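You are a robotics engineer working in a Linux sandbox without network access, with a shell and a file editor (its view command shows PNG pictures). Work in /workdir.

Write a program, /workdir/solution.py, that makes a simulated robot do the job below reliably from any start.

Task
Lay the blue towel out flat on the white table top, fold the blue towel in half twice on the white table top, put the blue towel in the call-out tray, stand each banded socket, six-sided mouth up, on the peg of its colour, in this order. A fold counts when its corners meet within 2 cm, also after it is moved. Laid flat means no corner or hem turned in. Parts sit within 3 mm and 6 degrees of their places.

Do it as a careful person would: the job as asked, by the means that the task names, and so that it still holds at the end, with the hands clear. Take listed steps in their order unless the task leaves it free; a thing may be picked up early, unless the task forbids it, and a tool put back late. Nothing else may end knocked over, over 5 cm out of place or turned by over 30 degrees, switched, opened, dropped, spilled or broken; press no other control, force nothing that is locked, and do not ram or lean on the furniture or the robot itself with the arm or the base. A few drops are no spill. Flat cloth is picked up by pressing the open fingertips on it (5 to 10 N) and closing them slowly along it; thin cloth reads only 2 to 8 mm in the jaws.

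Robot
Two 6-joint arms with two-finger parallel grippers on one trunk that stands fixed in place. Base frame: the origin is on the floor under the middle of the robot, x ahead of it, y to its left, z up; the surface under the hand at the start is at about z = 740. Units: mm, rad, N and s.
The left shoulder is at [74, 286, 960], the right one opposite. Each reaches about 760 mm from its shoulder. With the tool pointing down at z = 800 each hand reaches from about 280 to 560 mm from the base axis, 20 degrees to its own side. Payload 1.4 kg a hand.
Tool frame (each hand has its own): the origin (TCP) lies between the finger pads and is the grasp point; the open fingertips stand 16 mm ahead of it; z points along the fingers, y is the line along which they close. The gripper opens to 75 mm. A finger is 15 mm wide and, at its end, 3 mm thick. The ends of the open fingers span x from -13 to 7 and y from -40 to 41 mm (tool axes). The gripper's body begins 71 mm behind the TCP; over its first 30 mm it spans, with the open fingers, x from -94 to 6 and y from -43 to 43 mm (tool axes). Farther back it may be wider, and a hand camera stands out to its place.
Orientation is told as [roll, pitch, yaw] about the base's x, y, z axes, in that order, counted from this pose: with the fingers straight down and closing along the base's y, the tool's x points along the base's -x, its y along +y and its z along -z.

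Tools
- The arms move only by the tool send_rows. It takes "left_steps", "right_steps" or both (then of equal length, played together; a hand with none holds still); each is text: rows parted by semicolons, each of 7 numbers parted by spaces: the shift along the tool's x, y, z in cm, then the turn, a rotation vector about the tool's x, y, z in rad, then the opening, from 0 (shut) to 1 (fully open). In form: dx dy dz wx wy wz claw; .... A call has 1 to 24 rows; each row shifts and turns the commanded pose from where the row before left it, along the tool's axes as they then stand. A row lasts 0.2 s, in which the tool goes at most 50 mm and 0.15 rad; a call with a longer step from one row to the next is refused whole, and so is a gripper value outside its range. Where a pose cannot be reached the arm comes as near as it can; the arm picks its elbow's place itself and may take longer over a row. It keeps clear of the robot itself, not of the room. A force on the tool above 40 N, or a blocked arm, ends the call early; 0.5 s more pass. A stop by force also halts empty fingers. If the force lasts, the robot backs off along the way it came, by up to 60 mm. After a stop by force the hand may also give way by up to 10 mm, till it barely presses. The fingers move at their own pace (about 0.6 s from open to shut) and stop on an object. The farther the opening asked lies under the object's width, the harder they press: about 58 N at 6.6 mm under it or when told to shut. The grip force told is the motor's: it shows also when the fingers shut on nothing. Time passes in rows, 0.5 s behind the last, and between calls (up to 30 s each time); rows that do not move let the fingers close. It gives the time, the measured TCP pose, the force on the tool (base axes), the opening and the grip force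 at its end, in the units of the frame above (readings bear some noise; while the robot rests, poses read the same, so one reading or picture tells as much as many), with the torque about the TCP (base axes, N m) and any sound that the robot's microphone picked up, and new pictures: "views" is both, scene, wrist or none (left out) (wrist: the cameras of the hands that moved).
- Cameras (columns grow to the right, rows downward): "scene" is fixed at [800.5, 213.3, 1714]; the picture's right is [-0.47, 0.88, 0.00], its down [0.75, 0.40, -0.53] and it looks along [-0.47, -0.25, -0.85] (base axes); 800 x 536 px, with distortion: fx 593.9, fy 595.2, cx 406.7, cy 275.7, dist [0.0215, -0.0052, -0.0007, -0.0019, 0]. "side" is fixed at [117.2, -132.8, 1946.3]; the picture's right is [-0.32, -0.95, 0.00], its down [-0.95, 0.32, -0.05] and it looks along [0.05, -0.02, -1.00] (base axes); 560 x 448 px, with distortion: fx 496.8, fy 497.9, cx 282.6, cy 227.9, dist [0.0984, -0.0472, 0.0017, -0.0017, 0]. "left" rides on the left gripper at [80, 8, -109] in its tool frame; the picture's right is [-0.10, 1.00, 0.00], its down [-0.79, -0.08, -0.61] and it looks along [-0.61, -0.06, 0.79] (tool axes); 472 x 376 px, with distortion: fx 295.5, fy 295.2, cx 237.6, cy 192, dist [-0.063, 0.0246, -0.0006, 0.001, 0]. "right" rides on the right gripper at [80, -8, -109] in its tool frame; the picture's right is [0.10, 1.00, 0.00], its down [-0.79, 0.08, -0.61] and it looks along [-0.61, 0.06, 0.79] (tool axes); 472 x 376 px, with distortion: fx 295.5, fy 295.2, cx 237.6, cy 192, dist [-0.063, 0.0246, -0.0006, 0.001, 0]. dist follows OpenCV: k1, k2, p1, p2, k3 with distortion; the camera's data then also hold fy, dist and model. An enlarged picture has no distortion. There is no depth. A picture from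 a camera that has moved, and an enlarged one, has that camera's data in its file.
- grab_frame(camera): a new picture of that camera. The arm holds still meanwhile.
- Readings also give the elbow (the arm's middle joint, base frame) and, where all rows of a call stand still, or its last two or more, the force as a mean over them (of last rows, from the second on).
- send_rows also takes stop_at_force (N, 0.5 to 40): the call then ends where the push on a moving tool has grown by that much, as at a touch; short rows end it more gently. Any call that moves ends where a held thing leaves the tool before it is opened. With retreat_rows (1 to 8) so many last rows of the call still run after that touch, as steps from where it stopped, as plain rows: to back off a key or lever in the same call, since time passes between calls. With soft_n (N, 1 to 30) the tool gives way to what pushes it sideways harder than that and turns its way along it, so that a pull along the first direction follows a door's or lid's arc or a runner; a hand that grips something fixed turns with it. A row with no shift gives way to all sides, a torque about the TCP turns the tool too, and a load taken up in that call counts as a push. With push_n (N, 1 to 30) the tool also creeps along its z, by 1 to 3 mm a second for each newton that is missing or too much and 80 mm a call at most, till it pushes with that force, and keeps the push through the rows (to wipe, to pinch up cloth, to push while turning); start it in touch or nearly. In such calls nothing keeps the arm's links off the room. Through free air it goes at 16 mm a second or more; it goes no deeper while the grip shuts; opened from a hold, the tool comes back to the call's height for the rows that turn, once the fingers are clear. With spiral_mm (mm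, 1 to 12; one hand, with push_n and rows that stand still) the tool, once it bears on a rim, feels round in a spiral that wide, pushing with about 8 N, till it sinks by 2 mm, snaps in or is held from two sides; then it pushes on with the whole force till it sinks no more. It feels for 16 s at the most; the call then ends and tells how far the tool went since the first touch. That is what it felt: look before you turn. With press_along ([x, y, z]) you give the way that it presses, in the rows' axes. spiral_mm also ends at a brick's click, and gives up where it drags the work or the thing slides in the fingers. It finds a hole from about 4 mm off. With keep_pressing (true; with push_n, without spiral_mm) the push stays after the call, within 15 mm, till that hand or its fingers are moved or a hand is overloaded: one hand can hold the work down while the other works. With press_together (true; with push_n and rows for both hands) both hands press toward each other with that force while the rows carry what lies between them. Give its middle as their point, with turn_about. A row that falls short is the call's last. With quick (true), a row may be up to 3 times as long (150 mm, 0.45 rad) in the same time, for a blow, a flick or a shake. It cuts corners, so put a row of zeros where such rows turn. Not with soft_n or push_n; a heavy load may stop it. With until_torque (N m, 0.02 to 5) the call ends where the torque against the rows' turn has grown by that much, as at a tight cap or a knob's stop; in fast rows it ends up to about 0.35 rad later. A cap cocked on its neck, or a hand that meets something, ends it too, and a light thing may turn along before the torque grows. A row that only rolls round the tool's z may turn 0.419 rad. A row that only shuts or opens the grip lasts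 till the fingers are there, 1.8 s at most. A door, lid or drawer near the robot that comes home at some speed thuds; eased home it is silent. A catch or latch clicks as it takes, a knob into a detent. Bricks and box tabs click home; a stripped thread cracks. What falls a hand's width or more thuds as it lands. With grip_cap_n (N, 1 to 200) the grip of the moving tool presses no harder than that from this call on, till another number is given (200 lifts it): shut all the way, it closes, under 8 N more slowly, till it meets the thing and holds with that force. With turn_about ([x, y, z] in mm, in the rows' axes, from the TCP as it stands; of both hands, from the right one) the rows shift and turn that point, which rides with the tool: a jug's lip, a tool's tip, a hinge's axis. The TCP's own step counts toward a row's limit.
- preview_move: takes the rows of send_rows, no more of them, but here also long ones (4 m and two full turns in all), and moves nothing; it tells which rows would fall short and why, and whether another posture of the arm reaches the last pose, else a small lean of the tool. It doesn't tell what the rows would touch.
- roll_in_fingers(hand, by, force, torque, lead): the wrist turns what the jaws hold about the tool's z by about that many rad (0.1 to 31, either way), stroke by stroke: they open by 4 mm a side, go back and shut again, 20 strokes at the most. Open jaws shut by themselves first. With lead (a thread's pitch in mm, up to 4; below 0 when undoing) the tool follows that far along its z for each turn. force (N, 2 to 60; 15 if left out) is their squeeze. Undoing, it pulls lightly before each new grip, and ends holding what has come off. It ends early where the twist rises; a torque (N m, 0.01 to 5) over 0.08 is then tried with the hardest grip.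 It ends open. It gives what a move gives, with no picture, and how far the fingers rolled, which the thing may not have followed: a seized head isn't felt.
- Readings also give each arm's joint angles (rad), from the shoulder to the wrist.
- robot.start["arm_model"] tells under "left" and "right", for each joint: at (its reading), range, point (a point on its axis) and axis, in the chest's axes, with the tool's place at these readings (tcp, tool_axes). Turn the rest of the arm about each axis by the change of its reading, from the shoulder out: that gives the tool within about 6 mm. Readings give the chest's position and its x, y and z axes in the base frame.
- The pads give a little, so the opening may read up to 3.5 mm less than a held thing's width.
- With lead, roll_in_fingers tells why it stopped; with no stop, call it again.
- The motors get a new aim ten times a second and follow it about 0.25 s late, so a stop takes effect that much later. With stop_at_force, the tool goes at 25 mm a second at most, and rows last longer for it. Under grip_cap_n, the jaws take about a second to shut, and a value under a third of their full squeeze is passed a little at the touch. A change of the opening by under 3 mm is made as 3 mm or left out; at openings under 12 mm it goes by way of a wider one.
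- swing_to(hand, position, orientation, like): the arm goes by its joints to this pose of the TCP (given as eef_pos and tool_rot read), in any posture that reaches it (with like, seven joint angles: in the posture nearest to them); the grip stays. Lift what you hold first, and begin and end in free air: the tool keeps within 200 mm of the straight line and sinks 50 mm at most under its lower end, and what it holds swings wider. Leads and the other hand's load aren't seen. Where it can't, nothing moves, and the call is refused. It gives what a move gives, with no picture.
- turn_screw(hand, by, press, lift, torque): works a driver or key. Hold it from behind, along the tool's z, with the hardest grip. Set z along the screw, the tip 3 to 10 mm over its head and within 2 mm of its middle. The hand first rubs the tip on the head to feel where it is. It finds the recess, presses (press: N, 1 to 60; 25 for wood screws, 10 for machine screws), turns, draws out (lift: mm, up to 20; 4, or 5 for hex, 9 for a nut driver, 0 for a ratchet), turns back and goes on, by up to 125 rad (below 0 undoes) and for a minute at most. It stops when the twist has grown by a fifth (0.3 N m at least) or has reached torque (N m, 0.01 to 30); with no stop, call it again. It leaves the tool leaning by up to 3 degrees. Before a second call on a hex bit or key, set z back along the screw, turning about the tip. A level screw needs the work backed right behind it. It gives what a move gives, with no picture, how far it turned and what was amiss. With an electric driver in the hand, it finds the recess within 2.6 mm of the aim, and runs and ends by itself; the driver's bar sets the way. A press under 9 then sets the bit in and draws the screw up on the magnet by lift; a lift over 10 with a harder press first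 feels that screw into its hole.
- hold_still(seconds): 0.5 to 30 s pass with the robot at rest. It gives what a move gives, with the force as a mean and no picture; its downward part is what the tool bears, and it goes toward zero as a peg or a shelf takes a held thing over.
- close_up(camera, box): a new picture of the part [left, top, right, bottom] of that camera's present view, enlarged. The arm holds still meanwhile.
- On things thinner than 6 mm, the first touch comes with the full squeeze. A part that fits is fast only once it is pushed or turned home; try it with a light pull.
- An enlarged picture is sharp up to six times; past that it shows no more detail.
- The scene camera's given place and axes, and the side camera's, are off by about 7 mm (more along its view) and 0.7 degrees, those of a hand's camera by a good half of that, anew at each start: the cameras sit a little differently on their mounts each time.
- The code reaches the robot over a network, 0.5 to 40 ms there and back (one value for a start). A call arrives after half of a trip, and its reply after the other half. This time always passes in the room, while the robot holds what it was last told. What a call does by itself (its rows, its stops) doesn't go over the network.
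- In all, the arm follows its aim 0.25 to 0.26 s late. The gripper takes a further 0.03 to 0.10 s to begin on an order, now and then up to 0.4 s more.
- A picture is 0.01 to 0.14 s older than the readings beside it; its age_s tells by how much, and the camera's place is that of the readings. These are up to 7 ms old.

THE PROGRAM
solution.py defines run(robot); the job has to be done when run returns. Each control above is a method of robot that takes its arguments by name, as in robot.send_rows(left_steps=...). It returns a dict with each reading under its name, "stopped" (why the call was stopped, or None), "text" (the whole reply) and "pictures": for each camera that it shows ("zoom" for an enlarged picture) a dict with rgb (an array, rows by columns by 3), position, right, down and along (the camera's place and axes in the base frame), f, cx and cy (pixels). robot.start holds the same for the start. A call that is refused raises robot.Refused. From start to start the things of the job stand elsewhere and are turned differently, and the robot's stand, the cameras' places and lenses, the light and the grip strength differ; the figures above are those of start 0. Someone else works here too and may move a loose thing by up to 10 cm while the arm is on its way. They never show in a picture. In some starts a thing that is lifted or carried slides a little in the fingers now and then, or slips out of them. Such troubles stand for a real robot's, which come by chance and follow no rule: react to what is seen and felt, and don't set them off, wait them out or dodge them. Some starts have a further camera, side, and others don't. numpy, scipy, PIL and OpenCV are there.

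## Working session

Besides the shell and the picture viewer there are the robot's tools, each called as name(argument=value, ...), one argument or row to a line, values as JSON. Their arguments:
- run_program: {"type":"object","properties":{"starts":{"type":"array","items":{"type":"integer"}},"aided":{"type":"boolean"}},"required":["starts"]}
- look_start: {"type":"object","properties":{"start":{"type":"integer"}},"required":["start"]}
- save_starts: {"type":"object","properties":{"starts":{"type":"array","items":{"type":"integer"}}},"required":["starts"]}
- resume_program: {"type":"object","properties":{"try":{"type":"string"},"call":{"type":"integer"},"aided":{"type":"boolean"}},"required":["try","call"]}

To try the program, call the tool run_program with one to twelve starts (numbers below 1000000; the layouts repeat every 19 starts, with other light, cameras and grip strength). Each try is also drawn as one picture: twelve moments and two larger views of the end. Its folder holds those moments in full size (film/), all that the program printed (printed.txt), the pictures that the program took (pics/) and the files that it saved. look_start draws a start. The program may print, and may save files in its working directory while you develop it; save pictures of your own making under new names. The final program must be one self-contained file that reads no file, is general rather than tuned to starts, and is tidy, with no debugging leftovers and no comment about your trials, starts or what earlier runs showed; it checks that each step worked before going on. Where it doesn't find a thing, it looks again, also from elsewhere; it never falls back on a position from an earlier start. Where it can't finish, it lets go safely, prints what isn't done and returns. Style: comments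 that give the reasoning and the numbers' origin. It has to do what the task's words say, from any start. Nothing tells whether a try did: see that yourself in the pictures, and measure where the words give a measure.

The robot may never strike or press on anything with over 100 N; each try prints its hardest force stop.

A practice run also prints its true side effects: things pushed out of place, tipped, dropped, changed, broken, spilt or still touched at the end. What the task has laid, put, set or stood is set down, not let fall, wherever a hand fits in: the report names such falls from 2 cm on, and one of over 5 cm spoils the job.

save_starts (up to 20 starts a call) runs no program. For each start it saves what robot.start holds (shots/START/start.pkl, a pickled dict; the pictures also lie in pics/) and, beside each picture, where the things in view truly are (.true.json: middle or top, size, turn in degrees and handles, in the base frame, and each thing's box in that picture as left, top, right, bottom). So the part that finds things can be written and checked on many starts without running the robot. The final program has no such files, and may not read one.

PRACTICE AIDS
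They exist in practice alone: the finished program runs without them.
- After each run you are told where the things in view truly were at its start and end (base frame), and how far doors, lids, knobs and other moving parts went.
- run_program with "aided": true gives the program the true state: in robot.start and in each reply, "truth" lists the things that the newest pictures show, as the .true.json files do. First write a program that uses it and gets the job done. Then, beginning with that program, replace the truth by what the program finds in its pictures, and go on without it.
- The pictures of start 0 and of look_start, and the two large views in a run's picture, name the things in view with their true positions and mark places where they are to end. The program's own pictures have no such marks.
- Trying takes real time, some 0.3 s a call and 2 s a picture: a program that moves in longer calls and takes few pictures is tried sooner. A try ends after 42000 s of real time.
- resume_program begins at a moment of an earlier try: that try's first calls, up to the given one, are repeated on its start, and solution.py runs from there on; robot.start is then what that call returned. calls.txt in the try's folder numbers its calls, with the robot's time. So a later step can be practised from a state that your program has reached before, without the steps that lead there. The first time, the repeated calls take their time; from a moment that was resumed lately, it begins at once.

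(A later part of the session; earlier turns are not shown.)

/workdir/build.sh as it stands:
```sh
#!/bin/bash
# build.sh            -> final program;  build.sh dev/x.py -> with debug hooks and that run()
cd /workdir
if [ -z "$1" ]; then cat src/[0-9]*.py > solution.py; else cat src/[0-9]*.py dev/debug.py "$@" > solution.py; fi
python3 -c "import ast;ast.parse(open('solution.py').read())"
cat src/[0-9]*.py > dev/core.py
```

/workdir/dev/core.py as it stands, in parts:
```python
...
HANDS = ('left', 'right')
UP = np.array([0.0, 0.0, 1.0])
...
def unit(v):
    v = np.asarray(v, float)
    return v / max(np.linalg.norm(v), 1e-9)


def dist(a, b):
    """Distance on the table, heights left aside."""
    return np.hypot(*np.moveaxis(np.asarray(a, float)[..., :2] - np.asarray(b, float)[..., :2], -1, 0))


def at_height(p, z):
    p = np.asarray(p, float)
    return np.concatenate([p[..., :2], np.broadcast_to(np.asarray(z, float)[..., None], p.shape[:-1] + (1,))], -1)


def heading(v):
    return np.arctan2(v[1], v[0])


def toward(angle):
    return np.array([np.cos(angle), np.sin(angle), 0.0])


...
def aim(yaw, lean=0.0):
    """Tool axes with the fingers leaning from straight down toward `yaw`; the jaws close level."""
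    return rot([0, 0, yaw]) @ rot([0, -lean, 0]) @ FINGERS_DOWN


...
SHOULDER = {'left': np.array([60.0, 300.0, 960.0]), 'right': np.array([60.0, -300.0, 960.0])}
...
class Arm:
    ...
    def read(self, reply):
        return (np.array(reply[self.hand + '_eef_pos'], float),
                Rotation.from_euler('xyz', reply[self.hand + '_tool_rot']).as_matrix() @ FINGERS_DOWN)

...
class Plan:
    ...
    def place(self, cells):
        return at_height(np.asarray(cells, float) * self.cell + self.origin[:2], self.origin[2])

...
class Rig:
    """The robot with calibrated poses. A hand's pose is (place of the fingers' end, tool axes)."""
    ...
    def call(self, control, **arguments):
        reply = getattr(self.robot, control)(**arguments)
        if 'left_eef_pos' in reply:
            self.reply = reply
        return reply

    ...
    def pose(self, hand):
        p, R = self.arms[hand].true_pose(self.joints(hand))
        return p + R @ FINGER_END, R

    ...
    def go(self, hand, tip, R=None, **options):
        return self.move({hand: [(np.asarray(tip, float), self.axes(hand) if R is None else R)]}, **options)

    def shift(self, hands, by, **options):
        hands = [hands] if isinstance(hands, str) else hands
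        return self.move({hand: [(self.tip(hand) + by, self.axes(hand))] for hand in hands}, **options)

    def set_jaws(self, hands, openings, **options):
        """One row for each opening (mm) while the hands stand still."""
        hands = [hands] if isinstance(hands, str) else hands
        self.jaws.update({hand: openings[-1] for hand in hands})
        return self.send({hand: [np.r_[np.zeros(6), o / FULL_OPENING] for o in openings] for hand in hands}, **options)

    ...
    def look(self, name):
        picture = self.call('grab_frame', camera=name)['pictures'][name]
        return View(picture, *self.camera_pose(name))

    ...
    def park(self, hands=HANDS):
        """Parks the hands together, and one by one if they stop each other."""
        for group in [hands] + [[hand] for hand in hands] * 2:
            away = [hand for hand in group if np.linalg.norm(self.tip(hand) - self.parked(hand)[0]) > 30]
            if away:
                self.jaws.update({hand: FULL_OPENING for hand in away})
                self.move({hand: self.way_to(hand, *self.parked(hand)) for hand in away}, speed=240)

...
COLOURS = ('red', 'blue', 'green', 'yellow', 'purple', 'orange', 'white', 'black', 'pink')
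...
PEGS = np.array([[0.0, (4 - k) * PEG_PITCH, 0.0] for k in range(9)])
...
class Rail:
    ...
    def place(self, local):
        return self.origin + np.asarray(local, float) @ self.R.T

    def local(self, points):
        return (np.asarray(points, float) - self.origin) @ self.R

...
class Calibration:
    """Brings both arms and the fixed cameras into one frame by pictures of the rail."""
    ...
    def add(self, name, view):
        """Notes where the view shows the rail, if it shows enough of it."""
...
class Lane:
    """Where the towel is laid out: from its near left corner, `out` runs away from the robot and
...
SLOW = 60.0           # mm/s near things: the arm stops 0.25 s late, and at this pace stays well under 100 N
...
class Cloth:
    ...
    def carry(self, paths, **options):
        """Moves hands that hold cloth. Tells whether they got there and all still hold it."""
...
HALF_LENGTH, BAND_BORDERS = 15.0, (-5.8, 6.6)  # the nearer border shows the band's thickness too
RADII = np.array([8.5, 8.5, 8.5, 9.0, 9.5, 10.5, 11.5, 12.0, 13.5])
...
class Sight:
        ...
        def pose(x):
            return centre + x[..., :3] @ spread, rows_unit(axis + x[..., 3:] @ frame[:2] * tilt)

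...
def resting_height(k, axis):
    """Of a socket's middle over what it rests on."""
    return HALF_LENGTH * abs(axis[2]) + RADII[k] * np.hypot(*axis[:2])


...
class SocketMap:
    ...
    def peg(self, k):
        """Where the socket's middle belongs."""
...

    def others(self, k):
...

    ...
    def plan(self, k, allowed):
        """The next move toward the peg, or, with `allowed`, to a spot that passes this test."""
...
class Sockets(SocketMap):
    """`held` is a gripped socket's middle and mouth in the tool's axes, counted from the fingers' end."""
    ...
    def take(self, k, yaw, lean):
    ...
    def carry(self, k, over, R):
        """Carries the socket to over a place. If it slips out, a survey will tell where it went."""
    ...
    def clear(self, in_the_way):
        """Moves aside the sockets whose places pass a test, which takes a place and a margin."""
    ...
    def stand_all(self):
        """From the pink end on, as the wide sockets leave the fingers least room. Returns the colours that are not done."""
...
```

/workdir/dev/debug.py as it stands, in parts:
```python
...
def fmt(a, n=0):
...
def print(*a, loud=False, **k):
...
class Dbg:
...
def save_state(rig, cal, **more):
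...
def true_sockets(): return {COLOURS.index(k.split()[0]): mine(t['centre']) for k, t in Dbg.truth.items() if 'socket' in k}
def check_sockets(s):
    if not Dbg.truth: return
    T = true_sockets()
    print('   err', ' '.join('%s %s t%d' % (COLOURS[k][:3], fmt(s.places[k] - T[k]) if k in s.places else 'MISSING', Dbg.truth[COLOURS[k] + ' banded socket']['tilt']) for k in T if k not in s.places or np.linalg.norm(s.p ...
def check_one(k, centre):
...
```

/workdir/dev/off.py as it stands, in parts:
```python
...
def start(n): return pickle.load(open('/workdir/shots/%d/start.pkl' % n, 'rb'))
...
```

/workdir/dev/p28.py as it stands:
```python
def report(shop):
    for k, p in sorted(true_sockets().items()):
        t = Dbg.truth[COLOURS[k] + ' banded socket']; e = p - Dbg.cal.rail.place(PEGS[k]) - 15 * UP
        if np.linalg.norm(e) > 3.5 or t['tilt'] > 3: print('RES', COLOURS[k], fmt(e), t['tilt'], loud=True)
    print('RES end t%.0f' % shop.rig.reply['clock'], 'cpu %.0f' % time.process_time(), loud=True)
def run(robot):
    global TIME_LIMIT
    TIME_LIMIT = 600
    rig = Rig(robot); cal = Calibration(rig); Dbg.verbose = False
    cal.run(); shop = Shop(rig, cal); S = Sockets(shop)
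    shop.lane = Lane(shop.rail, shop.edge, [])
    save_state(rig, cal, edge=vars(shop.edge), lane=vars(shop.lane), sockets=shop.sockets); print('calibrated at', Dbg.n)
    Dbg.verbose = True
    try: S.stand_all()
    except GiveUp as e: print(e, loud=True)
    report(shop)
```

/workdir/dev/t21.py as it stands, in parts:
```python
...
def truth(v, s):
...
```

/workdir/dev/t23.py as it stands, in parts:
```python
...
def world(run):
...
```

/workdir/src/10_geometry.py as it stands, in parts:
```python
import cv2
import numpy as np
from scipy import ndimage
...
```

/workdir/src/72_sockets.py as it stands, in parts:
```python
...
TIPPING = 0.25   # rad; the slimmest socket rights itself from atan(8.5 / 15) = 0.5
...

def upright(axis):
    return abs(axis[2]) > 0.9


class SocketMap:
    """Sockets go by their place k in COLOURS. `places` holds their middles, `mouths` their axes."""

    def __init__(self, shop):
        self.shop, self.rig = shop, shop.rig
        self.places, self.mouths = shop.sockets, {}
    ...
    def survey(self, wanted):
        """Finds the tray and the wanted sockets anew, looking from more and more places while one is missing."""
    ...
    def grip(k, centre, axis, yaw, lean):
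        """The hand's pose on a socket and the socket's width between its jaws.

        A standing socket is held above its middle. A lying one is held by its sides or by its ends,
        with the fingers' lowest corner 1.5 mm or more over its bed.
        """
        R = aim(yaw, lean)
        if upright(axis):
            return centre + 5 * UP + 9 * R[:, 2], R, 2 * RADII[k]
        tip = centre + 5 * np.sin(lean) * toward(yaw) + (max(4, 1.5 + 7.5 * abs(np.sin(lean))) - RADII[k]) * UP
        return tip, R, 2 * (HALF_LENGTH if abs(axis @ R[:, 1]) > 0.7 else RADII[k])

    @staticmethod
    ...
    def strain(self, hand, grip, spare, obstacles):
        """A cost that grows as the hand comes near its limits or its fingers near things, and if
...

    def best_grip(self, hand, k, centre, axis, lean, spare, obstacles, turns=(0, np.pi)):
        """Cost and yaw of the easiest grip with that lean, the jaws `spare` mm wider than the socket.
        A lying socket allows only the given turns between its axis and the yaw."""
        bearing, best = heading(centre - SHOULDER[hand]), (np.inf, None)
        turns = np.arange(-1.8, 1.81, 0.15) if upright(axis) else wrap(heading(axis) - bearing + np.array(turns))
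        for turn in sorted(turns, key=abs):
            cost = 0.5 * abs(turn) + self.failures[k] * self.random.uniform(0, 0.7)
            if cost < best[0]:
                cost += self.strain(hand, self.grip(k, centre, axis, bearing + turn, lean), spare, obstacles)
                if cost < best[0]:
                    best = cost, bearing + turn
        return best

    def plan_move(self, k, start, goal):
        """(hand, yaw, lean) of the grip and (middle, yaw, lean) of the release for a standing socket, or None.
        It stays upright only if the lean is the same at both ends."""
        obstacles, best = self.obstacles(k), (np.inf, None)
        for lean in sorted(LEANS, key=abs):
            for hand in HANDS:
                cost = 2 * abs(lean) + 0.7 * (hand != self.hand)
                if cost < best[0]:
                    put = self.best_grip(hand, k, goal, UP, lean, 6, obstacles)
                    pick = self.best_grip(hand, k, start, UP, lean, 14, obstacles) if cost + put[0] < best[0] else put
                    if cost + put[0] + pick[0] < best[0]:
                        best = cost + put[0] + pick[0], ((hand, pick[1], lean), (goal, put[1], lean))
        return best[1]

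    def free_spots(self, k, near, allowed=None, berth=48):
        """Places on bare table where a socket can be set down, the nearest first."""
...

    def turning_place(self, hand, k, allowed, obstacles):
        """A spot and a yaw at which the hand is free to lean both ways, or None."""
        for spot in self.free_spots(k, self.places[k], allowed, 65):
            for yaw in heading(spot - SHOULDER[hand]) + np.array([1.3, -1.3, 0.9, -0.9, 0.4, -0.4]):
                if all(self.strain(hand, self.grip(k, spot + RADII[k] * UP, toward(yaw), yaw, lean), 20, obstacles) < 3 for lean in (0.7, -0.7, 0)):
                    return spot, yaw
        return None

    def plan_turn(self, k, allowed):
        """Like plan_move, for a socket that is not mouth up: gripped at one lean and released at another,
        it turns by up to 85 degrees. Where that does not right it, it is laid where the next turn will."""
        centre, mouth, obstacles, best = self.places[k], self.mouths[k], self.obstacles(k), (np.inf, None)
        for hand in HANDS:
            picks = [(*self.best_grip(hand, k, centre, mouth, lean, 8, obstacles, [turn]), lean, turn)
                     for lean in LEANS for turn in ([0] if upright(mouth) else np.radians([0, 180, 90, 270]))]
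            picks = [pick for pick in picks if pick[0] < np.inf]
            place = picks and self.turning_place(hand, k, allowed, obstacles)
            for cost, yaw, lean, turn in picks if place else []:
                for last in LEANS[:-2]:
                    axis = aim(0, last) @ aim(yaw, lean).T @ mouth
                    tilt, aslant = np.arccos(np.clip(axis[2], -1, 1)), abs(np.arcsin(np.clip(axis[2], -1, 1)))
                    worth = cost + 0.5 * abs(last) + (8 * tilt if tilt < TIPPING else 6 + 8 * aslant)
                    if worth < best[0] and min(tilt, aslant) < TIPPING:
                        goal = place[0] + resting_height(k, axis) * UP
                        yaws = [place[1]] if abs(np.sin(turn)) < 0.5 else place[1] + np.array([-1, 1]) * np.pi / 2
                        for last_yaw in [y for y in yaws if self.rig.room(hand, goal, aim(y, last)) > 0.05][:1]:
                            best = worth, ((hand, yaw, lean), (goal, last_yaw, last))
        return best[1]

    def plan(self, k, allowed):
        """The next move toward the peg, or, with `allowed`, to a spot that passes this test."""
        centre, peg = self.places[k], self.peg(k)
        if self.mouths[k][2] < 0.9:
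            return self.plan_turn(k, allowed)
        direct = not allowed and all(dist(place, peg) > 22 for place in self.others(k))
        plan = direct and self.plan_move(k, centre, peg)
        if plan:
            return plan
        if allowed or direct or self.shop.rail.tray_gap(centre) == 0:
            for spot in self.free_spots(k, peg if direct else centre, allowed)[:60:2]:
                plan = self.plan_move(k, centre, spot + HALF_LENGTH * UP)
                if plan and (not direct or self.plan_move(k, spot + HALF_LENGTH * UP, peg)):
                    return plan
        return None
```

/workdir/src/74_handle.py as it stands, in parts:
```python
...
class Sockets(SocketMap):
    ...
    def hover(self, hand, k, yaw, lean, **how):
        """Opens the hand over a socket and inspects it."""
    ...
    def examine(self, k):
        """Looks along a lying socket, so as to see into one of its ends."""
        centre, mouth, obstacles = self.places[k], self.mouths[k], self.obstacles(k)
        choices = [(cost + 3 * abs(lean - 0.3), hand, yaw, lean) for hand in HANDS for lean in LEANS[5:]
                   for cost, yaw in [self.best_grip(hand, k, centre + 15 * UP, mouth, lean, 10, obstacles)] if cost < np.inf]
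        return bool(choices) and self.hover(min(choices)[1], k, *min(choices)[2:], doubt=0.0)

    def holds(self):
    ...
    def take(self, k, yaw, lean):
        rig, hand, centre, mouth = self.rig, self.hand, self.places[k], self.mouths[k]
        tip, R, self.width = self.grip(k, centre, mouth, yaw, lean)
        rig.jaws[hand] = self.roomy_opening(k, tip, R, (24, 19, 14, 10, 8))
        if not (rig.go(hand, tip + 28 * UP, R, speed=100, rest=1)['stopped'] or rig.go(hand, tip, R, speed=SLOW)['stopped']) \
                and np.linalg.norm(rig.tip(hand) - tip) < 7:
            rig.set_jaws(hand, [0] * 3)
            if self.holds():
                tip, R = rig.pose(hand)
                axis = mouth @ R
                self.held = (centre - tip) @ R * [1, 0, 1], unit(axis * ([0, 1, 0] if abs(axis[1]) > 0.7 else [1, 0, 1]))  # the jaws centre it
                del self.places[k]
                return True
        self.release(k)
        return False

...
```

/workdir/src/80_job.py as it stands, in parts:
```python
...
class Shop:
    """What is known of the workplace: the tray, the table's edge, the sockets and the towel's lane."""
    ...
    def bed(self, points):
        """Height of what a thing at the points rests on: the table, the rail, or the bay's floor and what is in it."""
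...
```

```bash
cd /workdir/dev && cat > t29.py <<'E'
from t23 import *
rng=np.random.default_rng(1)
class Fake:
    def clutter(self,p): return np.zeros(len(p))
for run in ('060_start1','060_start11','060_start5','060_start3'):
    V,s,shop=world(run); S=Sockets(shop); S.sights=[Fake()]; T=truth([v for v in V.values() if v.n>28][0],s); out=[]; t0=time.time()
    for trial in range(10):
        k=rng.integers(9); S.places.clear()
        for j in range(9): S.places[j]=S.peg(j) if j>k else T[COLOURS[j]]; S.mouths[j]=UP
        while True:
            c=shop.rail.place([rng.uniform(-170,80),rng.uniform(-200,150),0]); 
            if min(dist(c,p) for p in S.others(k))>32 and c[0]>175 and (dist(c,shop.rail.place(PEGS)).min()>16) and abs(shop.rail.local(c)[0]+42)>14: break
        S.mouths[k]=toward(rng.uniform(0,7)) if trial else -UP; S.places[k]=at_height(c,shop.bed(c)+resting_height(k,S.mouths[k])); r=fmt(shop.rail.local(c)[:2])
        for m in range(6):
            p=S.plan(k,None)
            if p is None: r+='X'; break
            (h,y,l),(g,y2,l2)=p; a=aim(y2,l2)@aim(y,l).T@S.mouths[k]; S.hand=h
            S.mouths[k]=UP*np.sign(a[2]) if abs(a[2])>.8 else unit(at_height(a,0)); S.places[k]=g; r+=h[0]+('%.2f'%np.arccos(min(a[2],1)) if a[2]>.8 and l!=l2 else '')
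            if dist(g,S.peg(k))<1: r+='.'; break
        out.append(r)
    print(run,'%.0fs'%(time.time()-t0),' '.join(out))
E
python3 t29.py
```

```text
060_start1 10s [68,-150]rr0.17r. [67,-91]r0.17r. [-68,-8]rr0.17r. [18,-12]r0.17r. [-94,-41]rr0.17r. [-69,-129]rr0.07r. [-100,-30]ll0.07l. [70,54]rr0.17r. [-130,139]rr0.17r. [-141,18]rr0.17r.
060_start11 6s [59,-186]rr0.07l. [-154,24]lr0.07l. [-105,94]ll0.07l. [-133,87]l0.17l. [-122,81]lr0.07l. [45,107]ll0.07l. [-168,26]lr0.07l. [39,-101]ll0.17l. [31,137]lr0.07l. [-64,6]lr0.07l.
060_start5 6s [60,89]X [51,31]X [-169,-108]r0.07r. [-144,22]r0.02r. [47,21]X [-85,-10]rr0.17r. [-109,-110]rr0.17r. [-76,-53]rr0.17r. [-23,94]X [-79,-43]r0.17r.
060_start3 10s [-119,-101]rr0.17l. [-91,-90]r0.07l. [59,41]X [-151,-29]rr0.17r. [-96,69]X [-133,138]X [42,-156]rr0.17r. [-123,-63]rr0.17l. [-72,141]X [3,-17]rr0.17r.
```

```bash
cd /workdir && python3 - <<'E'
p='src/72_sockets.py'; s=open(p).read()
s=s.replace('''        return tip, R, 2 * (HALF_LENGTH if abs(axis @ R[:, 1]) > 0.7 else RADII[k])
''','''        return tip, R, 2 * HALF_LENGTH * abs(axis @ R[:, 1]) + 2 * RADII[k] * abs(axis @ toward(yaw))
''')
s=s.replace('''def upright(axis):
    return abs(axis[2]) > 0.9
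''','''def upright(axis):
    return abs(axis[2]) > 0.9


def gripped(axis, R):
    """A socket's axis in the tool's axes once the jaws have shut, which turn it along or across them."""
    axis = axis @ R
    return unit(axis * ([0, 1, 0] if abs(axis[1]) > 0.85 else [1, 0, 1]))
''')
old=s[s.index("    def best_grip("):s.index("    def plan_move(")]
new='''    def best_grip(self, hand, k, centre, axis, lean, spare, obstacles, quarter=0):
        """Cost and yaw of the easiest grip with that lean, the jaws `spare` mm wider than the socket.
        On a lying socket, the yaw is about that many quarter turns from the axis."""
        bearing, best = heading(centre - SHOULDER[hand]), (np.inf, None)
        if upright(axis):
            yaws = [(0.5 * abs(turn), bearing + turn) for turn in np.arange(-1.8, 1.81, 0.15)]
        else:
            yaws = [(5 * abs(askew), heading(axis) + quarter * np.pi / 2 + askew) for askew in (0, 0.3, -0.3, 0.7, -0.7)[:5 - quarter % 2 * 2]]
        for cost, yaw in sorted(yaws):
            cost += self.failures[k] * self.random.uniform(0, 0.7)
            if cost < best[0]:
                cost += self.strain(hand, self.grip(k, centre, axis, yaw, lean), spare, obstacles)
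                if cost < best[0]:
                    best = cost, yaw
        return best

'''
s=s.replace(old,new)
s=s.replace('''            picks = [(*self.best_grip(hand, k, centre, mouth, lean, 8, obstacles, [turn]), lean, turn)
                     for lean in LEANS for turn in ([0] if upright(mouth) else np.radians([0, 180, 90, 270]))]''','''            picks = [(*self.best_grip(hand, k, centre, mouth, lean, 8, obstacles, quarter), lean, quarter)
                     for lean in LEANS for quarter in range(1 if upright(mouth) else 4)]''')
s=s.replace("for cost, yaw, lean, turn in picks if place else []:","for cost, yaw, lean, quarter in picks if place else []:")
s=s.replace("axis = aim(0, last) @ aim(yaw, lean).T @ mouth","axis = aim(0, last) @ gripped(mouth, aim(yaw, lean))")
s=s.replace("yaws = [place[1]] if abs(np.sin(turn)) < 0.5 else place[1] + np.array([-1, 1]) * np.pi / 2","yaws = place[1] + np.array([-1, 1]) * np.pi / 2 if quarter % 2 else [place[1]]")
s=s.replace("worth = cost + 0.5 * abs(last) + (8 * tilt if tilt < TIPPING else 6 + 8 * aslant)","worth = cost + 0.5 * abs(last) + (12 * tilt if tilt < TIPPING else 6 + 8 * aslant)")
open(p,'w').write(s)
p='src/74_handle.py'; s=open(p).read()
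s=s.replace('''        choices = [(cost + 3 * abs(lean - 0.3), hand, yaw, lean) for hand in HANDS for lean in LEANS[5:]
                   for cost, yaw in [self.best_grip(hand, k, centre + 15 * UP, mouth, lean, 10, obstacles)] if cost < np.inf]
        return bool(choices) and self.hover(min(choices)[1], k, *min(choices)[2:], doubt=0.0)''','''        choices = [(cost + 3 * abs(lean - 0.3), hand, yaw, lean) for hand in HANDS for lean in LEANS[5:] for quarter in (0, 2)
                   for cost, yaw in [self.best_grip(hand, k, centre + 15 * UP, mouth, lean, 10, obstacles, quarter)] if cost < np.inf]
        return not choices or self.hover(min(choices)[1], k, *min(choices)[2:], doubt=0.0)''')
s=s.replace('''            rig.set_jaws(hand, [0] * 3)
            if self.holds():
                tip, R = rig.pose(hand)
                axis = mouth @ R
                self.held = (centre - tip) @ R * [1, 0, 1], unit(axis * ([0, 1, 0] if abs(axis[1]) > 0.7 else [1, 0, 1]))  # the jaws centre it
                del self.places[k]''','''            rig.set_jaws(hand, [0] * 3)
            tip, R = rig.pose(hand)
            self.held = (centre - tip) @ R * [1, 0, 1], gripped(mouth, R)
            self.width = 2 * (HALF_LENGTH if self.held[1][1] else RADII[k])
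            if self.holds():
                del self.places[k]''')
open(p,'w').write(s)
E
./build.sh dev/p28.py; cd dev; sed -i 's/a=aim(y2,l2)@aim(y,l).T@S.mouths\[k\]/a=aim(y2,l2)@gripped(S.mouths[k],aim(y,l))/' t29.py; python3 t29.py
```

```text
060_start1 12s [68,-150]rr0.17r. [67,-91]r0.17r. [-68,-8]rr0.17r. [18,-12]r0.17r. [-94,-41]rr0.17r. [-69,-129]rr0.07r. [-100,-30]rl0.07l. [70,54]rr0.17r. [-130,139]rr0.17r. [-141,18]r0.17r.
060_start11 9s [59,-186]rr0.07l. [-154,24]lr0.07l. [-105,94]l0.07l. [-133,87]l0.17l. [-122,81]lr0.07l. [45,107]ll0.07l. [-168,26]lr0.07l. [39,-101]ll0.17l. [31,137]lr0.07l. [-64,6]lr0.07l.
060_start5 10s [60,89]X [51,31]X [-169,-108]r0.07r. [-144,22]r0.02r. [47,21]rr0.17l. [-85,-10]rr0.17r. [-109,-110]rr0.07r. [-76,-53]rr0.17r. [-23,94]X [-79,-43]r0.07r.
060_start3 12s [-119,-101]rr0.17l. [-91,-90]r0.07l. [59,41]X [-151,-29]rr0.17r. [-96,69]r0.02l. [-133,138]X [42,-156]r0.07r. [-123,-63]rr0.17l. [-72,141]X [3,-17]rr0.17r.
```

```bash
cd /workdir && python3 - <<'E'
p='src/72_sockets.py'; s=open(p).read()
old=s[s.index("    def turning_place("):s.index("    def plan(self")]
new='''    def turning_places(self, k, allowed, obstacles):
        """Spots and yaws at which a hand is free to lean both ways."""
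        places = []
        for spot in self.free_spots(k, self.places[k], allowed, 65)[:80:2]:
            hand = min(HANDS, key=lambda hand: dist(spot, SHOULDER[hand]))
            places += [(spot, yaw) for yaw in heading(spot - SHOULDER[hand]) + np.array([1.3, -1.3, 0.8, -0.8, 0.3, -0.3]) if all(
                self.strain(hand, self.grip(k, spot + RADII[k] * UP, toward(yaw), yaw, lean), 20, obstacles) < 3 for lean in (-0.7, 0.7))]
        return places

    def plan_turn(self, k, allowed):
        """Like plan_move, for a socket that is not mouth up: gripped at one lean and released at another,
        it turns by up to 85 degrees. Where that does not right it, it is laid where the next turn will."""
        centre, mouth, obstacles, choices = self.places[k], self.mouths[k], self.obstacles(k), []
        for hand, lean, quarter in product(HANDS, LEANS, range(1 if upright(mouth) else 4)):
            cost, yaw = self.best_grip(hand, k, centre, mouth, lean, 8, obstacles, quarter)
            for last in LEANS[:-1] if cost < np.inf else []:
                axis = aim(0, last) @ gripped(mouth, aim(yaw, lean))
                rise = np.arcsin(np.clip(axis[2], -1, 1))
                if min(np.pi / 2 - rise, abs(rise)) < TIPPING:
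                    worth = cost + 0.5 * abs(last) + (12 * (np.pi / 2 - rise) if upright(axis) else 6 + 8 * abs(rise))
                    choices.append((worth, (hand, yaw, lean), last, axis))
        places = self.turning_places(k, allowed, obstacles)
        for _, pick, last, axis in sorted(choices, key=lambda choice: choice[0])[:40]:
            for (spot, yaw), flip in product(places, (0, np.pi)):
                goal, yaw = spot + resting_height(k, axis) * UP, yaw + flip - (0 if upright(axis) else heading(axis))
                if self.strain(pick[0], (goal - 4 * UP, aim(yaw, last), 2 * HALF_LENGTH), 10, obstacles) < 8:
                    return pick, (goal, yaw, last)
        return None

'''
s=s.replace(old,new); open(p,'w').write(s)
p='src/10_geometry.py'; s=open(p).read()
s=s.replace("import cv2\n","from itertools import product\n\nimport cv2\n",1); open(p,'w').write(s)
E
./build.sh dev/p28.py; cd dev; python3 t29.py
```

```text
060_start1 10s [68,-150]rr0.17r. [67,-91]l0.17r. [-68,-8]ll0.07l. [18,-12]l0.17r. [-94,-41]ll0.17r. [-69,-129]lr0.07r. [-100,-30]ll0.07l. [70,54]X [-130,139]lr0.07r. [-141,18]l0.07l.
060_start11 8s [59,-186]ll0.07l. [-154,24]ll0.07l. [-105,94]l0.07l. [-133,87]l0.17l. [-122,81]ll0.07l. [45,107]ll0.17l. [-168,26]ll0.07l. [39,-101]ll0.07l. [31,137]ll0.07l. [-64,6]ll0.07l.
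060_start5 7s [60,89]X [51,31]X [-169,-108]l0.07r. [-144,22]r0.07r. [47,21]rr0.07l. [-85,-10]rr0.07r. [-109,-110]lr0.07r. [-76,-53]rr0.07r. [-23,94]lr0.07r. [-79,-43]r0.07r.
060_start3 8s [-119,-101]lr0.02l. [-91,-90]l0.07l. [59,41]lr0.07l. [-151,-29]l0.07r. [-96,69]l0.17l. [-133,138]l0.07l. [42,-156]r0.07r. [-123,-63]l0.07l. [-72,141]ll0.07l. [3,-17]rr0.07r.
```

```bash
cd /workdir && python3 - <<'E'
p='src/72_sockets.py'; s=open(p).read()
old=s[s.index("        places = self.turning_places(k, allowed, obstacles)"):s.index("    def plan(self")]
new='''        places, tried = self.turning_places(k, allowed, obstacles), set()
        for _, pick, last, axis in sorted(choices, key=lambda choice: choice[0]):
            across = np.pi / 2 * (axis[1] != 0 and abs(axis[1]) > 0.85)  # held by its ends
            for (spot, yaw), flip in product(places, (0, np.pi)) if (pick[0], last, across) not in tried else []:
                goal, yaw = spot + resting_height(k, axis) * UP, yaw + flip + across
                if self.strain(pick[0], (goal - 4 * UP, aim(yaw, last), 2 * HALF_LENGTH), 10, obstacles) < 8:
                    return pick, (goal, yaw, last)
            tried.add((pick[0], last, across))
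        return None

'''.replace("axis[1] != 0 and ","")
s=s.replace(old,new); open(p,'w').write(s)
E
cat > dev/p29.py <<'E'
def report(shop):
    for k, p in sorted(true_sockets().items()):
        t = Dbg.truth[COLOURS[k] + ' banded socket']; e = p - Dbg.cal.rail.place(PEGS[k]) - 15 * UP
        if np.linalg.norm(e) > 3.5 or t['tilt'] > 3: print('RES', COLOURS[k], fmt(e), t['tilt'], loud=True)
    print('RES end t%.0f' % shop.rig.reply['clock'], 'cpu %.0f' % time.process_time(), loud=True)
def run(robot):
    global TIME_LIMIT
    TIME_LIMIT = 750
    rig = Rig(robot); cal = Calibration(rig); Dbg.verbose = False
    cal.run(); shop = Shop(rig, cal); S = Sockets(shop)
    shop.lane = Lane(shop.rail, shop.edge, [])
    save_state(rig, cal, edge=vars(shop.edge), lane=vars(shop.lane), sockets=shop.sockets); print('calibrated at', Dbg.n)
    Dbg.verbose = True
    try:
        S.survey(range(9)); rng = np.random.default_rng(int(rig.tip('left')[0] * 1000 + abs(robot.start['left_eef_pos'][1]) * 10))
        for k, on_rail in zip(rng.permutation(9)[:2], (True, False)):   # practice: lay two sockets down
            plan = k in S.places and S.plan(k, None)
            if not plan: continue
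            (hand, yaw, lean), (goal, y2, l2) = plan
            if S.hover(hand, k, yaw, lean) and S.take(k, yaw, lean):
                spot = shop.rail.place([rng.uniform(-25, 15), rng.uniform(-130, 30), 0]) if on_rail else S.free_spots(k, shop.rail.place([-130, -200, 0]), None, 70)[0]
                y = heading(spot - SHOULDER[hand]) + rng.uniform(-.6, .6); l = lean + 0.8 if lean < 0.1 else lean - 0.7
                S.carry(k, spot, aim(y, l)); rig.go(hand, spot + 30 * UP, speed=SLOW); rig.set_jaws(hand, [50] * 4); rig.shift(hand, 80 * UP); print('DROPPED', COLOURS[k])
        print('RES left', S.stand_all(), fmt(S.failures), loud=True)
    except GiveUp as e: print(e, loud=True)
    rig.park(); rig.look('scene'); report(shop)
E
./build.sh dev/p29.py; cd dev; python3 t29.py | cut -c1-170
```

```text
060_start1 9s [68,-150]rl0.17r. [67,-91]l0.17r. [-68,-8]ll0.07l. [18,-12]l0.17r. [-94,-41]ll0.17r. [-69,-129]lr0.07r. [-100,-30]ll0.07l. [70,54]rr0.17r. [-130,139]lr0.07r
060_start11 8s [59,-186]ll0.07l. [-154,24]ll0.07l. [-105,94]l0.07l. [-133,87]l0.17l. [-122,81]ll0.07l. [45,107]ll0.17l. [-168,26]ll0.07l. [39,-101]ll0.07l. [31,137]ll0.07
060_start5 7s [60,89]X [51,31]X [-169,-108]l0.07r. [-144,22]r0.07r. [47,21]rr0.07l. [-85,-10]rr0.07r. [-109,-110]lr0.07r. [-76,-53]rr0.07r. [-23,94]lr0.07r. [-79,-43]r0.0
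060_start3 8s [-119,-101]lr0.02l. [-91,-90]l0.07l. [59,41]lr0.07l. [-151,-29]l0.07r. [-96,69]l0.17l. [-133,138]l0.07l. [42,-156]r0.07r. [-123,-63]l0.07l. [-72,141]ll0.07l
```

run_program(
  starts=[1,5,10,16,3,4],
  aided=true,
)

```text
start 1: the program crashed; ended at 227 s after 124 calls; force stops 0; side effects: tote socket is still touched; picture: runs/061_start1/film.png
truly, at the start (base frame, mm): blue towel middle [369.0, -295.0, 761.0], its own corners [[455.0, -197.0, 748.0], [378.0, -284.0, 741.0], [327.0, -428.0, 742.0], [255.0, -271.0, 741.0]], 22% lying open; white table top top [500.0, -470.0, 740.0], turned 90.0 degrees; call-out tray top [479.0, 80.0, 744.0], turned -90.0 degrees; red banded socket middle [251.0, 128.0, 755.0], turned 60.0 degrees; blue banded socket middle [233.0, -102.0, 755.0], turned -81.0 degrees; green banded socket middle [263.0, 217.0, 755.0], turned -73.0 degrees; yellow banded socket middle [205.0, 182.0, 755.0], turned 134.0 degrees; purple banded socket middle [267.0, 45.0, 755.0], turned -121.0 degrees; orange banded socket middle [230.0, -203.0, 755.0], turned -12.0 degrees; white banded socket middle [200.0, 98.0, 755.0], turned -6.0 degrees; black banded socket middle [190.0, -6.0, 755.0], turned -87.0 degrees; pink banded socket middle [207.0, 271.0, 755.0], turned -130.0 degrees; call-out tray middle [445.0, 80.0, 754.0], turned -90.0 degrees
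truly, at the end (base frame, mm): blue towel middle [369.0, -295.0, 761.0], its own corners [[455.0, -197.0, 748.0], [378.0, -284.0, 741.0], [327.0, -428.0, 742.0], [255.0, -271.0, 741.0]], 22% lying open; white table top top [500.0, -470.0, 740.0], turned 90.0 degrees; call-out tray top [479.0, 80.0, 744.0], turned -90.0 degrees; red banded socket middle [251.0, 128.0, 755.0], turned 60.0 degrees; blue banded socket middle [233.0, -102.0, 755.0], turned -81.0 degrees; green banded socket middle [263.0, 217.0, 755.0], turned -73.0 degrees; yellow banded socket middle [301.0, -148.0, 749.0], turned 39.0 degrees; purple banded socket middle [267.0, 45.0, 755.0], turned -121.0 degrees; orange banded socket middle [230.0, -203.0, 755.0], turned -12.0 degrees; white banded socket middle [200.0, 98.0, 755.0], turned -6.0 degrees; black banded socket middle [190.0, -6.0, 755.0], turned -87.0 degrees; pink banded socket middle [359.0, -58.0, 809.0], turned 72.0 degrees; call-out tray middle [445.0, 80.0, 754.0], turned -90.0 degrees
Traceback (most recent call last):
  File "solution.py", line 2510, in run
    print('RES left', S.stand_all(), fmt(S.failures), loud=True)
                      ~~~~~~~~~~~^^
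  File "solution.py", line 2325, in stand_all
    self.work_on(k, lambda: k in self.seated)
    ~~~~~~~~~~~~^^^^^^^^^^^^^^^^^^^^^^^^^^^^^
  File "solution.py", line 2308, in work_on
    if not self.move(k, allowed):
           ~~~~~~~~~^^^^^^^^^^^^
  File "solution.py", line 2180, in move
    return self.put_on_peg(k, aim(last_yaw, last_lean))
           ~~~~~~~~~~~~~~~^^^^^^^^^^^^^^^^^^^^^^^^^^^^^
  File "solution.py", line 2279, in put_on_peg
    home = self.line_up(k)
  File "solution.py", line 2268, in line_up
    seen = self.see_held(k, sights, shift)
  File "solution.py", line 2231, in see_held
    score, seen, axis = fits[fits[1][0] > fits[0][0] + 0.03]
                        ~~~~^^^^^^^^^^^^^^^^^^^^^^^^^^^^^^^^
TypeError: list indices must be integers or slices, not numpy.bool

start 5: the program crashed; ended at 176 s after 79 calls; force stops 0; side effects: tote socket is still touched; picture: runs/061_start5/film.png
truly, at the start (base frame, mm): blue towel middle [336.0, -342.0, 767.0], its own corners [[467.0, -307.0, 747.0], [353.0, -331.0, 741.0], [210.0, -360.0, 741.0], [279.0, -274.0, 741.0]], 17% lying open; white table top top [304.0, -545.0, 740.0], turned 45.0 degrees; call-out tray top [678.0, -141.0, 744.0], turned -135.0 degrees; red banded socket middle [553.0, 61.0, 755.0], turned -154.0 degrees; blue banded socket middle [471.0, -11.0, 755.0], turned -113.0 degrees; green banded socket middle [590.0, 155.0, 755.0], turned 116.0 degrees; yellow banded socket middle [518.0, 34.0, 755.0], turned -24.0 degrees; purple banded socket middle [450.0, 35.0, 755.0], turned 6.0 degrees; orange banded socket middle [547.0, 113.0, 755.0], turned 176.0 degrees; white banded socket middle [410.0, -40.0, 755.0], turned 108.0 degrees; black banded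 socket middle [384.0, -80.0, 755.0], turned -65.0 degrees; pink banded socket middle [602.0, 74.0, 755.0], turned -143.0 degrees; call-out tray middle [654.0, -117.0, 754.0], turned -135.0 degrees
truly, at the end (base frame, mm): blue towel middle [336.0, -342.0, 767.0], its own corners [[467.0, -307.0, 747.0], [353.0, -331.0, 741.0], [210.0, -360.0, 741.0], [279.0, -274.0, 741.0]], 17% lying open; white table top top [304.0, -545.0, 740.0], turned 45.0 degrees; call-out tray top [678.0, -141.0, 744.0], turned -135.0 degrees; red banded socket middle [553.0, 61.0, 755.0], turned -154.0 degrees; blue banded socket middle [544.0, -77.0, 767.0], turned -94.0 degrees; green banded socket middle [590.0, 155.0, 755.0], turned 116.0 degrees; yellow banded socket middle [518.0, 34.0, 755.0], turned -24.0 degrees; purple banded socket middle [520.0, -9.0, 755.0], turned 0.0 degrees; orange banded socket middle [547.0, 113.0, 755.0], turned 176.0 degrees; white banded socket middle [410.0, -40.0, 755.0], turned 108.0 degrees; black banded socket middle [343.0, -111.0, 752.0], turned -86.0 degrees; pink banded socket middle [490.0, -154.0, 811.0], turned -134.0 degrees; call-out tray middle [654.0, -117.0, 754.0], turned -135.0 degrees
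Traceback (most recent call last):
  File "solution.py", line 2510, in run
    print('RES left', S.stand_all(), fmt(S.failures), loud=True)
                      ~~~~~~~~~~~^^
  File "solution.py", line 2325, in stand_all
    self.work_on(k, lambda: k in self.seated)
    ~~~~~~~~~~~~^^^^^^^^^^^^^^^^^^^^^^^^^^^^^
  File "solution.py", line 2308, in work_on
    if not self.move(k, allowed):
           ~~~~~~~~~^^^^^^^^^^^^
  File "solution.py", line 2180, in move
    return self.put_on_peg(k, aim(last_yaw, last_lean))
           ~~~~~~~~~~~~~~~^^^^^^^^^^^^^^^^^^^^^^^^^^^^^
  File "solution.py", line 2279, in put_on_peg
    home = self.line_up(k)
  File "solution.py", line 2268, in line_up
    seen = self.see_held(k, sights, shift)
  File "solution.py", line 2231, in see_held
    score, seen, axis = fits[fits[1][0] > fits[0][0] + 0.03]
                        ~~~~^^^^^^^^^^^^^^^^^^^^^^^^^^^^^^^^
TypeError: list indices must be integers or slices, not numpy.bool

start 10: the program crashed; ended at 178 s after 80 calls; force stops 0; side effects: tote socket is still touched; picture: runs/061_start10/film.png
truly, at the start (base frame, mm): blue towel middle [350.0, -297.0, 763.0], its own corners [[487.0, -258.0, 741.0], [370.0, -281.0, 741.0], [206.0, -329.0, 741.0], [296.0, -232.0, 741.0]], 19% lying open; white table top top [304.0, -474.0, 740.0], turned 45.0 degrees; call-out tray top [678.0, -70.0, 744.0], turned -135.0 degrees; red banded socket middle [410.0, -4.0, 755.0], turned -98.0 degrees; blue banded socket middle [365.0, -23.0, 755.0], turned -93.0 degrees; green banded socket middle [517.0, 54.0, 755.0], turned -172.0 degrees; yellow banded socket middle [438.0, 93.0, 755.0], turned 110.0 degrees; purple banded socket middle [545.0, 158.0, 755.0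], turned 43.0 degrees; orange banded socket middle [607.0, 224.0, 755.0], turned -133.0 degrees; white banded socket middle [325.0, -64.0, 755.0], turned -97.0 degrees; black banded socket middle [715.0, 189.0, 755.0], turned -86.0 degrees; pink banded socket middle [628.0, 180.0, 755.0], turned -93.0 degrees
truly, at the end (base frame, mm): blue towel middle [350.0, -297.0, 763.0], its own corners [[487.0, -258.0, 741.0], [370.0, -281.0, 741.0], [206.0, -329.0, 741.0], [296.0, -232.0, 741.0]], 19% lying open; white table top top [304.0, -474.0, 740.0], turned 45.0 degrees; call-out tray top [678.0, -70.0, 744.0], turned -135.0 degrees; red banded socket middle [410.0, -4.0, 755.0], turned -98.0 degrees; blue banded socket middle [365.0, -23.0, 755.0], turned -93.0 degrees; green banded socket middle [517.0, 54.0, 755.0], turned -172.0 degrees; yellow banded socket middle [438.0, 93.0, 755.0], turned 110.0 degrees; purple banded socket middle [545.0, 158.0, 755.0], turned 43.0 degrees; orange banded socket middle [515.0, -22.0, 768.0], turned -93.0 degrees; white banded socket middle [325.0, -64.0, 755.0], turned -97.0 degrees; black banded socket middle [715.0, 189.0, 755.0], turned -86.0 degrees; pink banded socket middle [487.0, -75.0, 808.0], turned 170.0 degrees; call-out tray middle [654.0, -46.0, 754.0], turned -135.0 degrees; folded orange t-shirt middle [-190.0, -785.0, 769.0], turned -134.0 degrees; folded orange t-shirt middle [-174.0, -793.0, 749.0], turned -136.0 degrees
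Traceback (most recent call last):
  File "solution.py", line 2510, in run
    print('RES left', S.stand_all(), fmt(S.failures), loud=True)
                      ~~~~~~~~~~~^^
  File "solution.py", line 2325, in stand_all
    self.work_on(k, lambda: k in self.seated)
    ~~~~~~~~~~~~^^^^^^^^^^^^^^^^^^^^^^^^^^^^^
  File "solution.py", line 2308, in work_on
    if not self.move(k, allowed):
           ~~~~~~~~~^^^^^^^^^^^^
  File "solution.py", line 2180, in move
    return self.put_on_peg(k, aim(last_yaw, last_lean))
           ~~~~~~~~~~~~~~~^^^^^^^^^^^^^^^^^^^^^^^^^^^^^
  File "solution.py", line 2279, in put_on_peg
    home = self.line_up(k)
  File "solution.py", line 2268, in line_up
    seen = self.see_held(k, sights, shift)
  File "solution.py", line 2231, in see_held
    score, seen, axis = fits[fits[1][0] > fits[0][0] + 0.03]
                        ~~~~^^^^^^^^^^^^^^^^^^^^^^^^^^^^^^^^
TypeError: list indices must be integers or slices, not numpy.bool

start 16: the program crashed; ended at 152 s after 65 calls; force stops 0; side effects: tote socket is still touched; picture: runs/061_start16/film.png
truly, at the start (base frame, mm): blue towel middle [371.0, -236.0, 763.0], its own corners [[439.0, -109.0, 742.0], [396.0, -199.0, 741.0], [322.0, -364.0, 741.0], [271.0, -204.0, 741.0]], 21% lying open; white table top top [500.0, -470.0, 740.0], turned 90.0 degrees; call-out tray top [479.0, 80.0, 744.0], turned -90.0 degrees; red banded socket middle [372.0, -124.0, 755.0], turned 99.0 degrees; blue banded socket middle [275.0, -54.0, 755.0], turned 153.0 degrees; green banded socket middle [198.0, 134.0, 755.0], turned -51.0 degrees; yellow banded socket middle [234.0, 84.0, 755.0], turned 157.0 degrees; purple banded socket middle [194.0, 37.0, 755.0],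 turned -97.0 degrees; orange banded socket middle [192.0, 187.0, 755.0], turned -102.0 degrees; white banded socket middle [213.0, -64.0, 755.0], turned 73.0 degrees; black banded socket middle [197.0, 243.0, 755.0], turned -12.0 degrees; pink banded socket middle [276.0, 186.0, 755.0], turned -179.0 degrees; call-out tray middle [445.0, 80.0, 754.0], turned -90.0 degrees
truly, at the end (base frame, mm): blue towel middle [371.0, -236.0, 763.0], its own corners [[439.0, -109.0, 742.0], [396.0, -199.0, 741.0], [322.0, -364.0, 741.0], [271.0, -204.0, 741.0]], 21% lying open; white table top top [500.0, -470.0, 740.0], turned 90.0 degrees; call-out tray top [479.0, 80.0, 744.0], turned -90.0 degrees; red banded socket middle [372.0, -124.0, 755.0], turned 99.0 degrees; blue banded socket middle [275.0, -54.0, 755.0], turned 153.0 degrees; green banded socket middle [198.0, 134.0, 755.0], turned -51.0 degrees; yellow banded socket middle [234.0, 84.0, 755.0], turned 157.0 degrees; purple banded socket middle [328.0, 73.0, 767.0], turned -148.0 degrees; orange banded socket middle [192.0, 187.0, 755.0], turned -102.0 degrees; white banded socket middle [213.0, -64.0, 755.0], turned 73.0 degrees; black banded socket middle [197.0, 243.0, 755.0], turned -12.0 degrees; pink banded socket middle [356.0, -60.0, 813.0], turned 134.0 degrees; call-out tray middle [445.0, 80.0, 754.0], turned -90.0 degrees
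Traceback (most recent call last):
  File "solution.py", line 2510, in run
    print('RES left', S.stand_all(), fmt(S.failures), loud=True)
                      ~~~~~~~~~~~^^
  File "solution.py", line 2325, in stand_all
    self.work_on(k, lambda: k in self.seated)
    ~~~~~~~~~~~~^^^^^^^^^^^^^^^^^^^^^^^^^^^^^
  File "solution.py", line 2308, in work_on
    if not self.move(k, allowed):
           ~~~~~~~~~^^^^^^^^^^^^
  File "solution.py", line 2180, in move
    return self.put_on_peg(k, aim(last_yaw, last_lean))
           ~~~~~~~~~~~~~~~^^^^^^^^^^^^^^^^^^^^^^^^^^^^^
  File "solution.py", line 2279, in put_on_peg
    home = self.line_up(k)
  File "solution.py", line 2268, in line_up
    seen = self.see_held(k, sights, shift)
  File "solution.py", line 2231, in see_held
    score, seen, axis = fits[fits[1][0] > fits[0][0] + 0.03]
                        ~~~~^^^^^^^^^^^^^^^^^^^^^^^^^^^^^^^^
TypeError: list indices must be integers or slices, not numpy.bool

start 3: the program crashed; ended at 184 s after 89 calls; force stops 0; side effects: tote socket is still touched; picture: runs/061_start3/film.png
truly, at the start (base frame, mm): blue towel middle [349.0, -270.0, 767.0], its own corners [[464.0, -217.0, 744.0], [346.0, -264.0, 741.0], [215.0, -301.0, 746.0], [365.0, -208.0, 744.0]], 19% lying open; white table top top [304.0, -474.0, 740.0], turned 45.0 degrees; call-out tray top [678.0, -70.0, 744.0], turned -135.0 degrees; red banded socket middle [345.0, 3.0, 755.0], turned -80.0 degrees; blue banded socket middle [443.0, -1.0, 755.0], turned 161.0 degrees; green banded socket middle [470.0, 32.0, 755.0], turned 156.0 degrees; yellow banded socket middle [523.0, 68.0, 755.0], turned 75.0 degrees; purple banded socket middle [385.0, 51.0, 755.0], turned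 124.0 degrees; orange banded socket middle [580.0, 205.0, 755.0], turned -145.0 degrees; white banded socket middle [621.0, 240.0, 755.0], turned -111.0 degrees; black banded socket middle [549.0, 114.0, 755.0], turned -153.0 degrees; pink banded socket middle [533.0, 174.0, 755.0], turned -161.0 degrees
truly, at the end (base frame, mm): blue towel middle [349.0, -270.0, 767.0], its own corners [[464.0, -217.0, 744.0], [346.0, -264.0, 741.0], [215.0, -301.0, 746.0], [365.0, -208.0, 744.0]], 19% lying open; white table top top [304.0, -474.0, 740.0], turned 45.0 degrees; call-out tray top [678.0, -70.0, 744.0], turned -135.0 degrees; red banded socket middle [498.0, -36.0, 773.0], turned -69.0 degrees; blue banded socket middle [443.0, -1.0, 755.0], turned 161.0 degrees; green banded socket middle [470.0, 32.0, 755.0], turned 156.0 degrees; yellow banded socket middle [377.0, -36.0, 749.0], turned 62.0 degrees; purple banded socket middle [385.0, 51.0, 755.0], turned 124.0 degrees; orange banded socket middle [580.0, 205.0, 755.0], turned -145.0 degrees; white banded socket middle [621.0, 240.0, 755.0], turned -111.0 degrees; black banded socket middle [549.0, 114.0, 755.0], turned -153.0 degrees; pink banded socket middle [489.0, -85.0, 808.0], turned -145.0 degrees; call-out tray middle [654.0, -46.0, 754.0], turned -135.0 degrees
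Traceback (most recent call last):
  File "solution.py", line 2510, in run
    print('RES left', S.stand_all(), fmt(S.failures), loud=True)
                      ~~~~~~~~~~~^^
  File "solution.py", line 2325, in stand_all
    self.work_on(k, lambda: k in self.seated)
    ~~~~~~~~~~~~^^^^^^^^^^^^^^^^^^^^^^^^^^^^^
  File "solution.py", line 2308, in work_on
    if not self.move(k, allowed):
           ~~~~~~~~~^^^^^^^^^^^^
  File "solution.py", line 2180, in move
    return self.put_on_peg(k, aim(last_yaw, last_lean))
           ~~~~~~~~~~~~~~~^^^^^^^^^^^^^^^^^^^^^^^^^^^^^
  File "solution.py", line 2279, in put_on_peg
    home = self.line_up(k)
  File "solution.py", line 2268, in line_up
    seen = self.see_held(k, sights, shift)
  File "solution.py", line 2231, in see_held
    score, seen, axis = fits[fits[1][0] > fits[0][0] + 0.03]
                        ~~~~^^^^^^^^^^^^^^^^^^^^^^^^^^^^^^^^
TypeError: list indices must be integers or slices, not numpy.bool

start 4: the program crashed; ended at 159 s after 72 calls; force stops 0; side effects: tote socket is still touched; picture: runs/061_start4/film.png
truly, at the start (base frame, mm): blue towel middle [380.0, 97.0, 768.0], its own corners [[454.0, 202.0, 741.0], [396.0, 142.0, 741.0], [325.0, -29.0, 741.0], [334.0, 147.0, 741.0]], 18% lying open; white table top top [500.0, -170.0, 740.0], turned 90.0 degrees; call-out tray top [479.0, 380.0, 744.0], turned -90.0 degrees; red banded socket middle [276.0, 334.0, 755.0], turned 119.0 degrees; blue banded socket middle [195.0, 447.0, 755.0], turned -139.0 degrees; green banded socket middle [250.0, 545.0, 755.0], turned 67.0 degrees; yellow banded socket middle [189.0, 522.0, 755.0], turned -25.0 degrees; purple banded socket middle [280.0, 279.0, 755.0], turned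 -138.0 degrees; orange banded socket middle [253.0, 83.0, 755.0], turned 83.0 degrees; white banded socket middle [270.0, 443.0, 755.0], turned 101.0 degrees; black banded socket middle [212.0, 318.0, 755.0], turned -84.0 degrees; pink banded socket middle [200.0, 257.0, 755.0], turned -56.0 degrees; call-out tray middle [445.0, 380.0, 754.0], turned -90.0 degrees; guide plate middle [276.0, 725.0, 748.0], turned -90.0 degrees
truly, at the end (base frame, mm): blue towel middle [380.0, 97.0, 768.0], its own corners [[454.0, 202.0, 741.0], [396.0, 142.0, 741.0], [325.0, -29.0, 741.0], [334.0, 147.0, 741.0]], 18% lying open; white table top top [500.0, -170.0, 740.0], turned 90.0 degrees; call-out tray top [479.0, 380.0, 744.0], turned -90.0 degrees; red banded socket middle [276.0, 334.0, 755.0], turned 119.0 degrees; blue banded socket middle [195.0, 447.0, 755.0], turned -139.0 degrees; green banded socket middle [250.0, 545.0, 755.0], turned 67.0 degrees; yellow banded socket middle [189.0, 522.0, 755.0], turned -25.0 degrees; purple banded socket middle [280.0, 279.0, 755.0], turned -138.0 degrees; orange banded socket middle [359.0, 400.0, 768.0], turned 83.0 degrees; white banded socket middle [270.0, 443.0, 755.0], turned 101.0 degrees; black banded socket middle [270.0, 187.0, 752.0], turned -87.0 degrees; pink banded socket middle [357.0, 237.0, 813.0], turned -110.0 degrees; call-out tray middle [445.0, 380.0, 754.0], turned -90.0 degrees; folded orange t-shirt middle [371.0, -739.0, 769.0], turned -89.0 degrees; folded orange t-shirt middle [388.0, -734.0, 749.0], turned -91.0 degrees
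Traceback (most recent call last):
  File "solution.py", line 2510, in run
    print('RES left', S.stand_all(), fmt(S.failures), loud=True)
                      ~~~~~~~~~~~^^
  File "solution.py", line 2325, in stand_all
    self.work_on(k, lambda: k in self.seated)
    ~~~~~~~~~~~~^^^^^^^^^^^^^^^^^^^^^^^^^^^^^
  File "solution.py", line 2308, in work_on
    if not self.move(k, allowed):
           ~~~~~~~~~^^^^^^^^^^^^
  File "solution.py", line 2180, in move
    return self.put_on_peg(k, aim(last_yaw, last_lean))
           ~~~~~~~~~~~~~~~^^^^^^^^^^^^^^^^^^^^^^^^^^^^^
  File "solution.py", line 2279, in put_on_peg
    home = self.line_up(k)
  File "solution.py", line 2268, in line_up
    seen = self.see_held(k, sights, shift)
  File "solution.py", line 2231, in see_held
    score, seen, axis = fits[fits[1][0] > fits[0][0] + 0.03]
                        ~~~~^^^^^^^^^^^^^^^^^^^^^^^^^^^^^^^^
TypeError: list indices must be integers or slices, not numpy.bool
```

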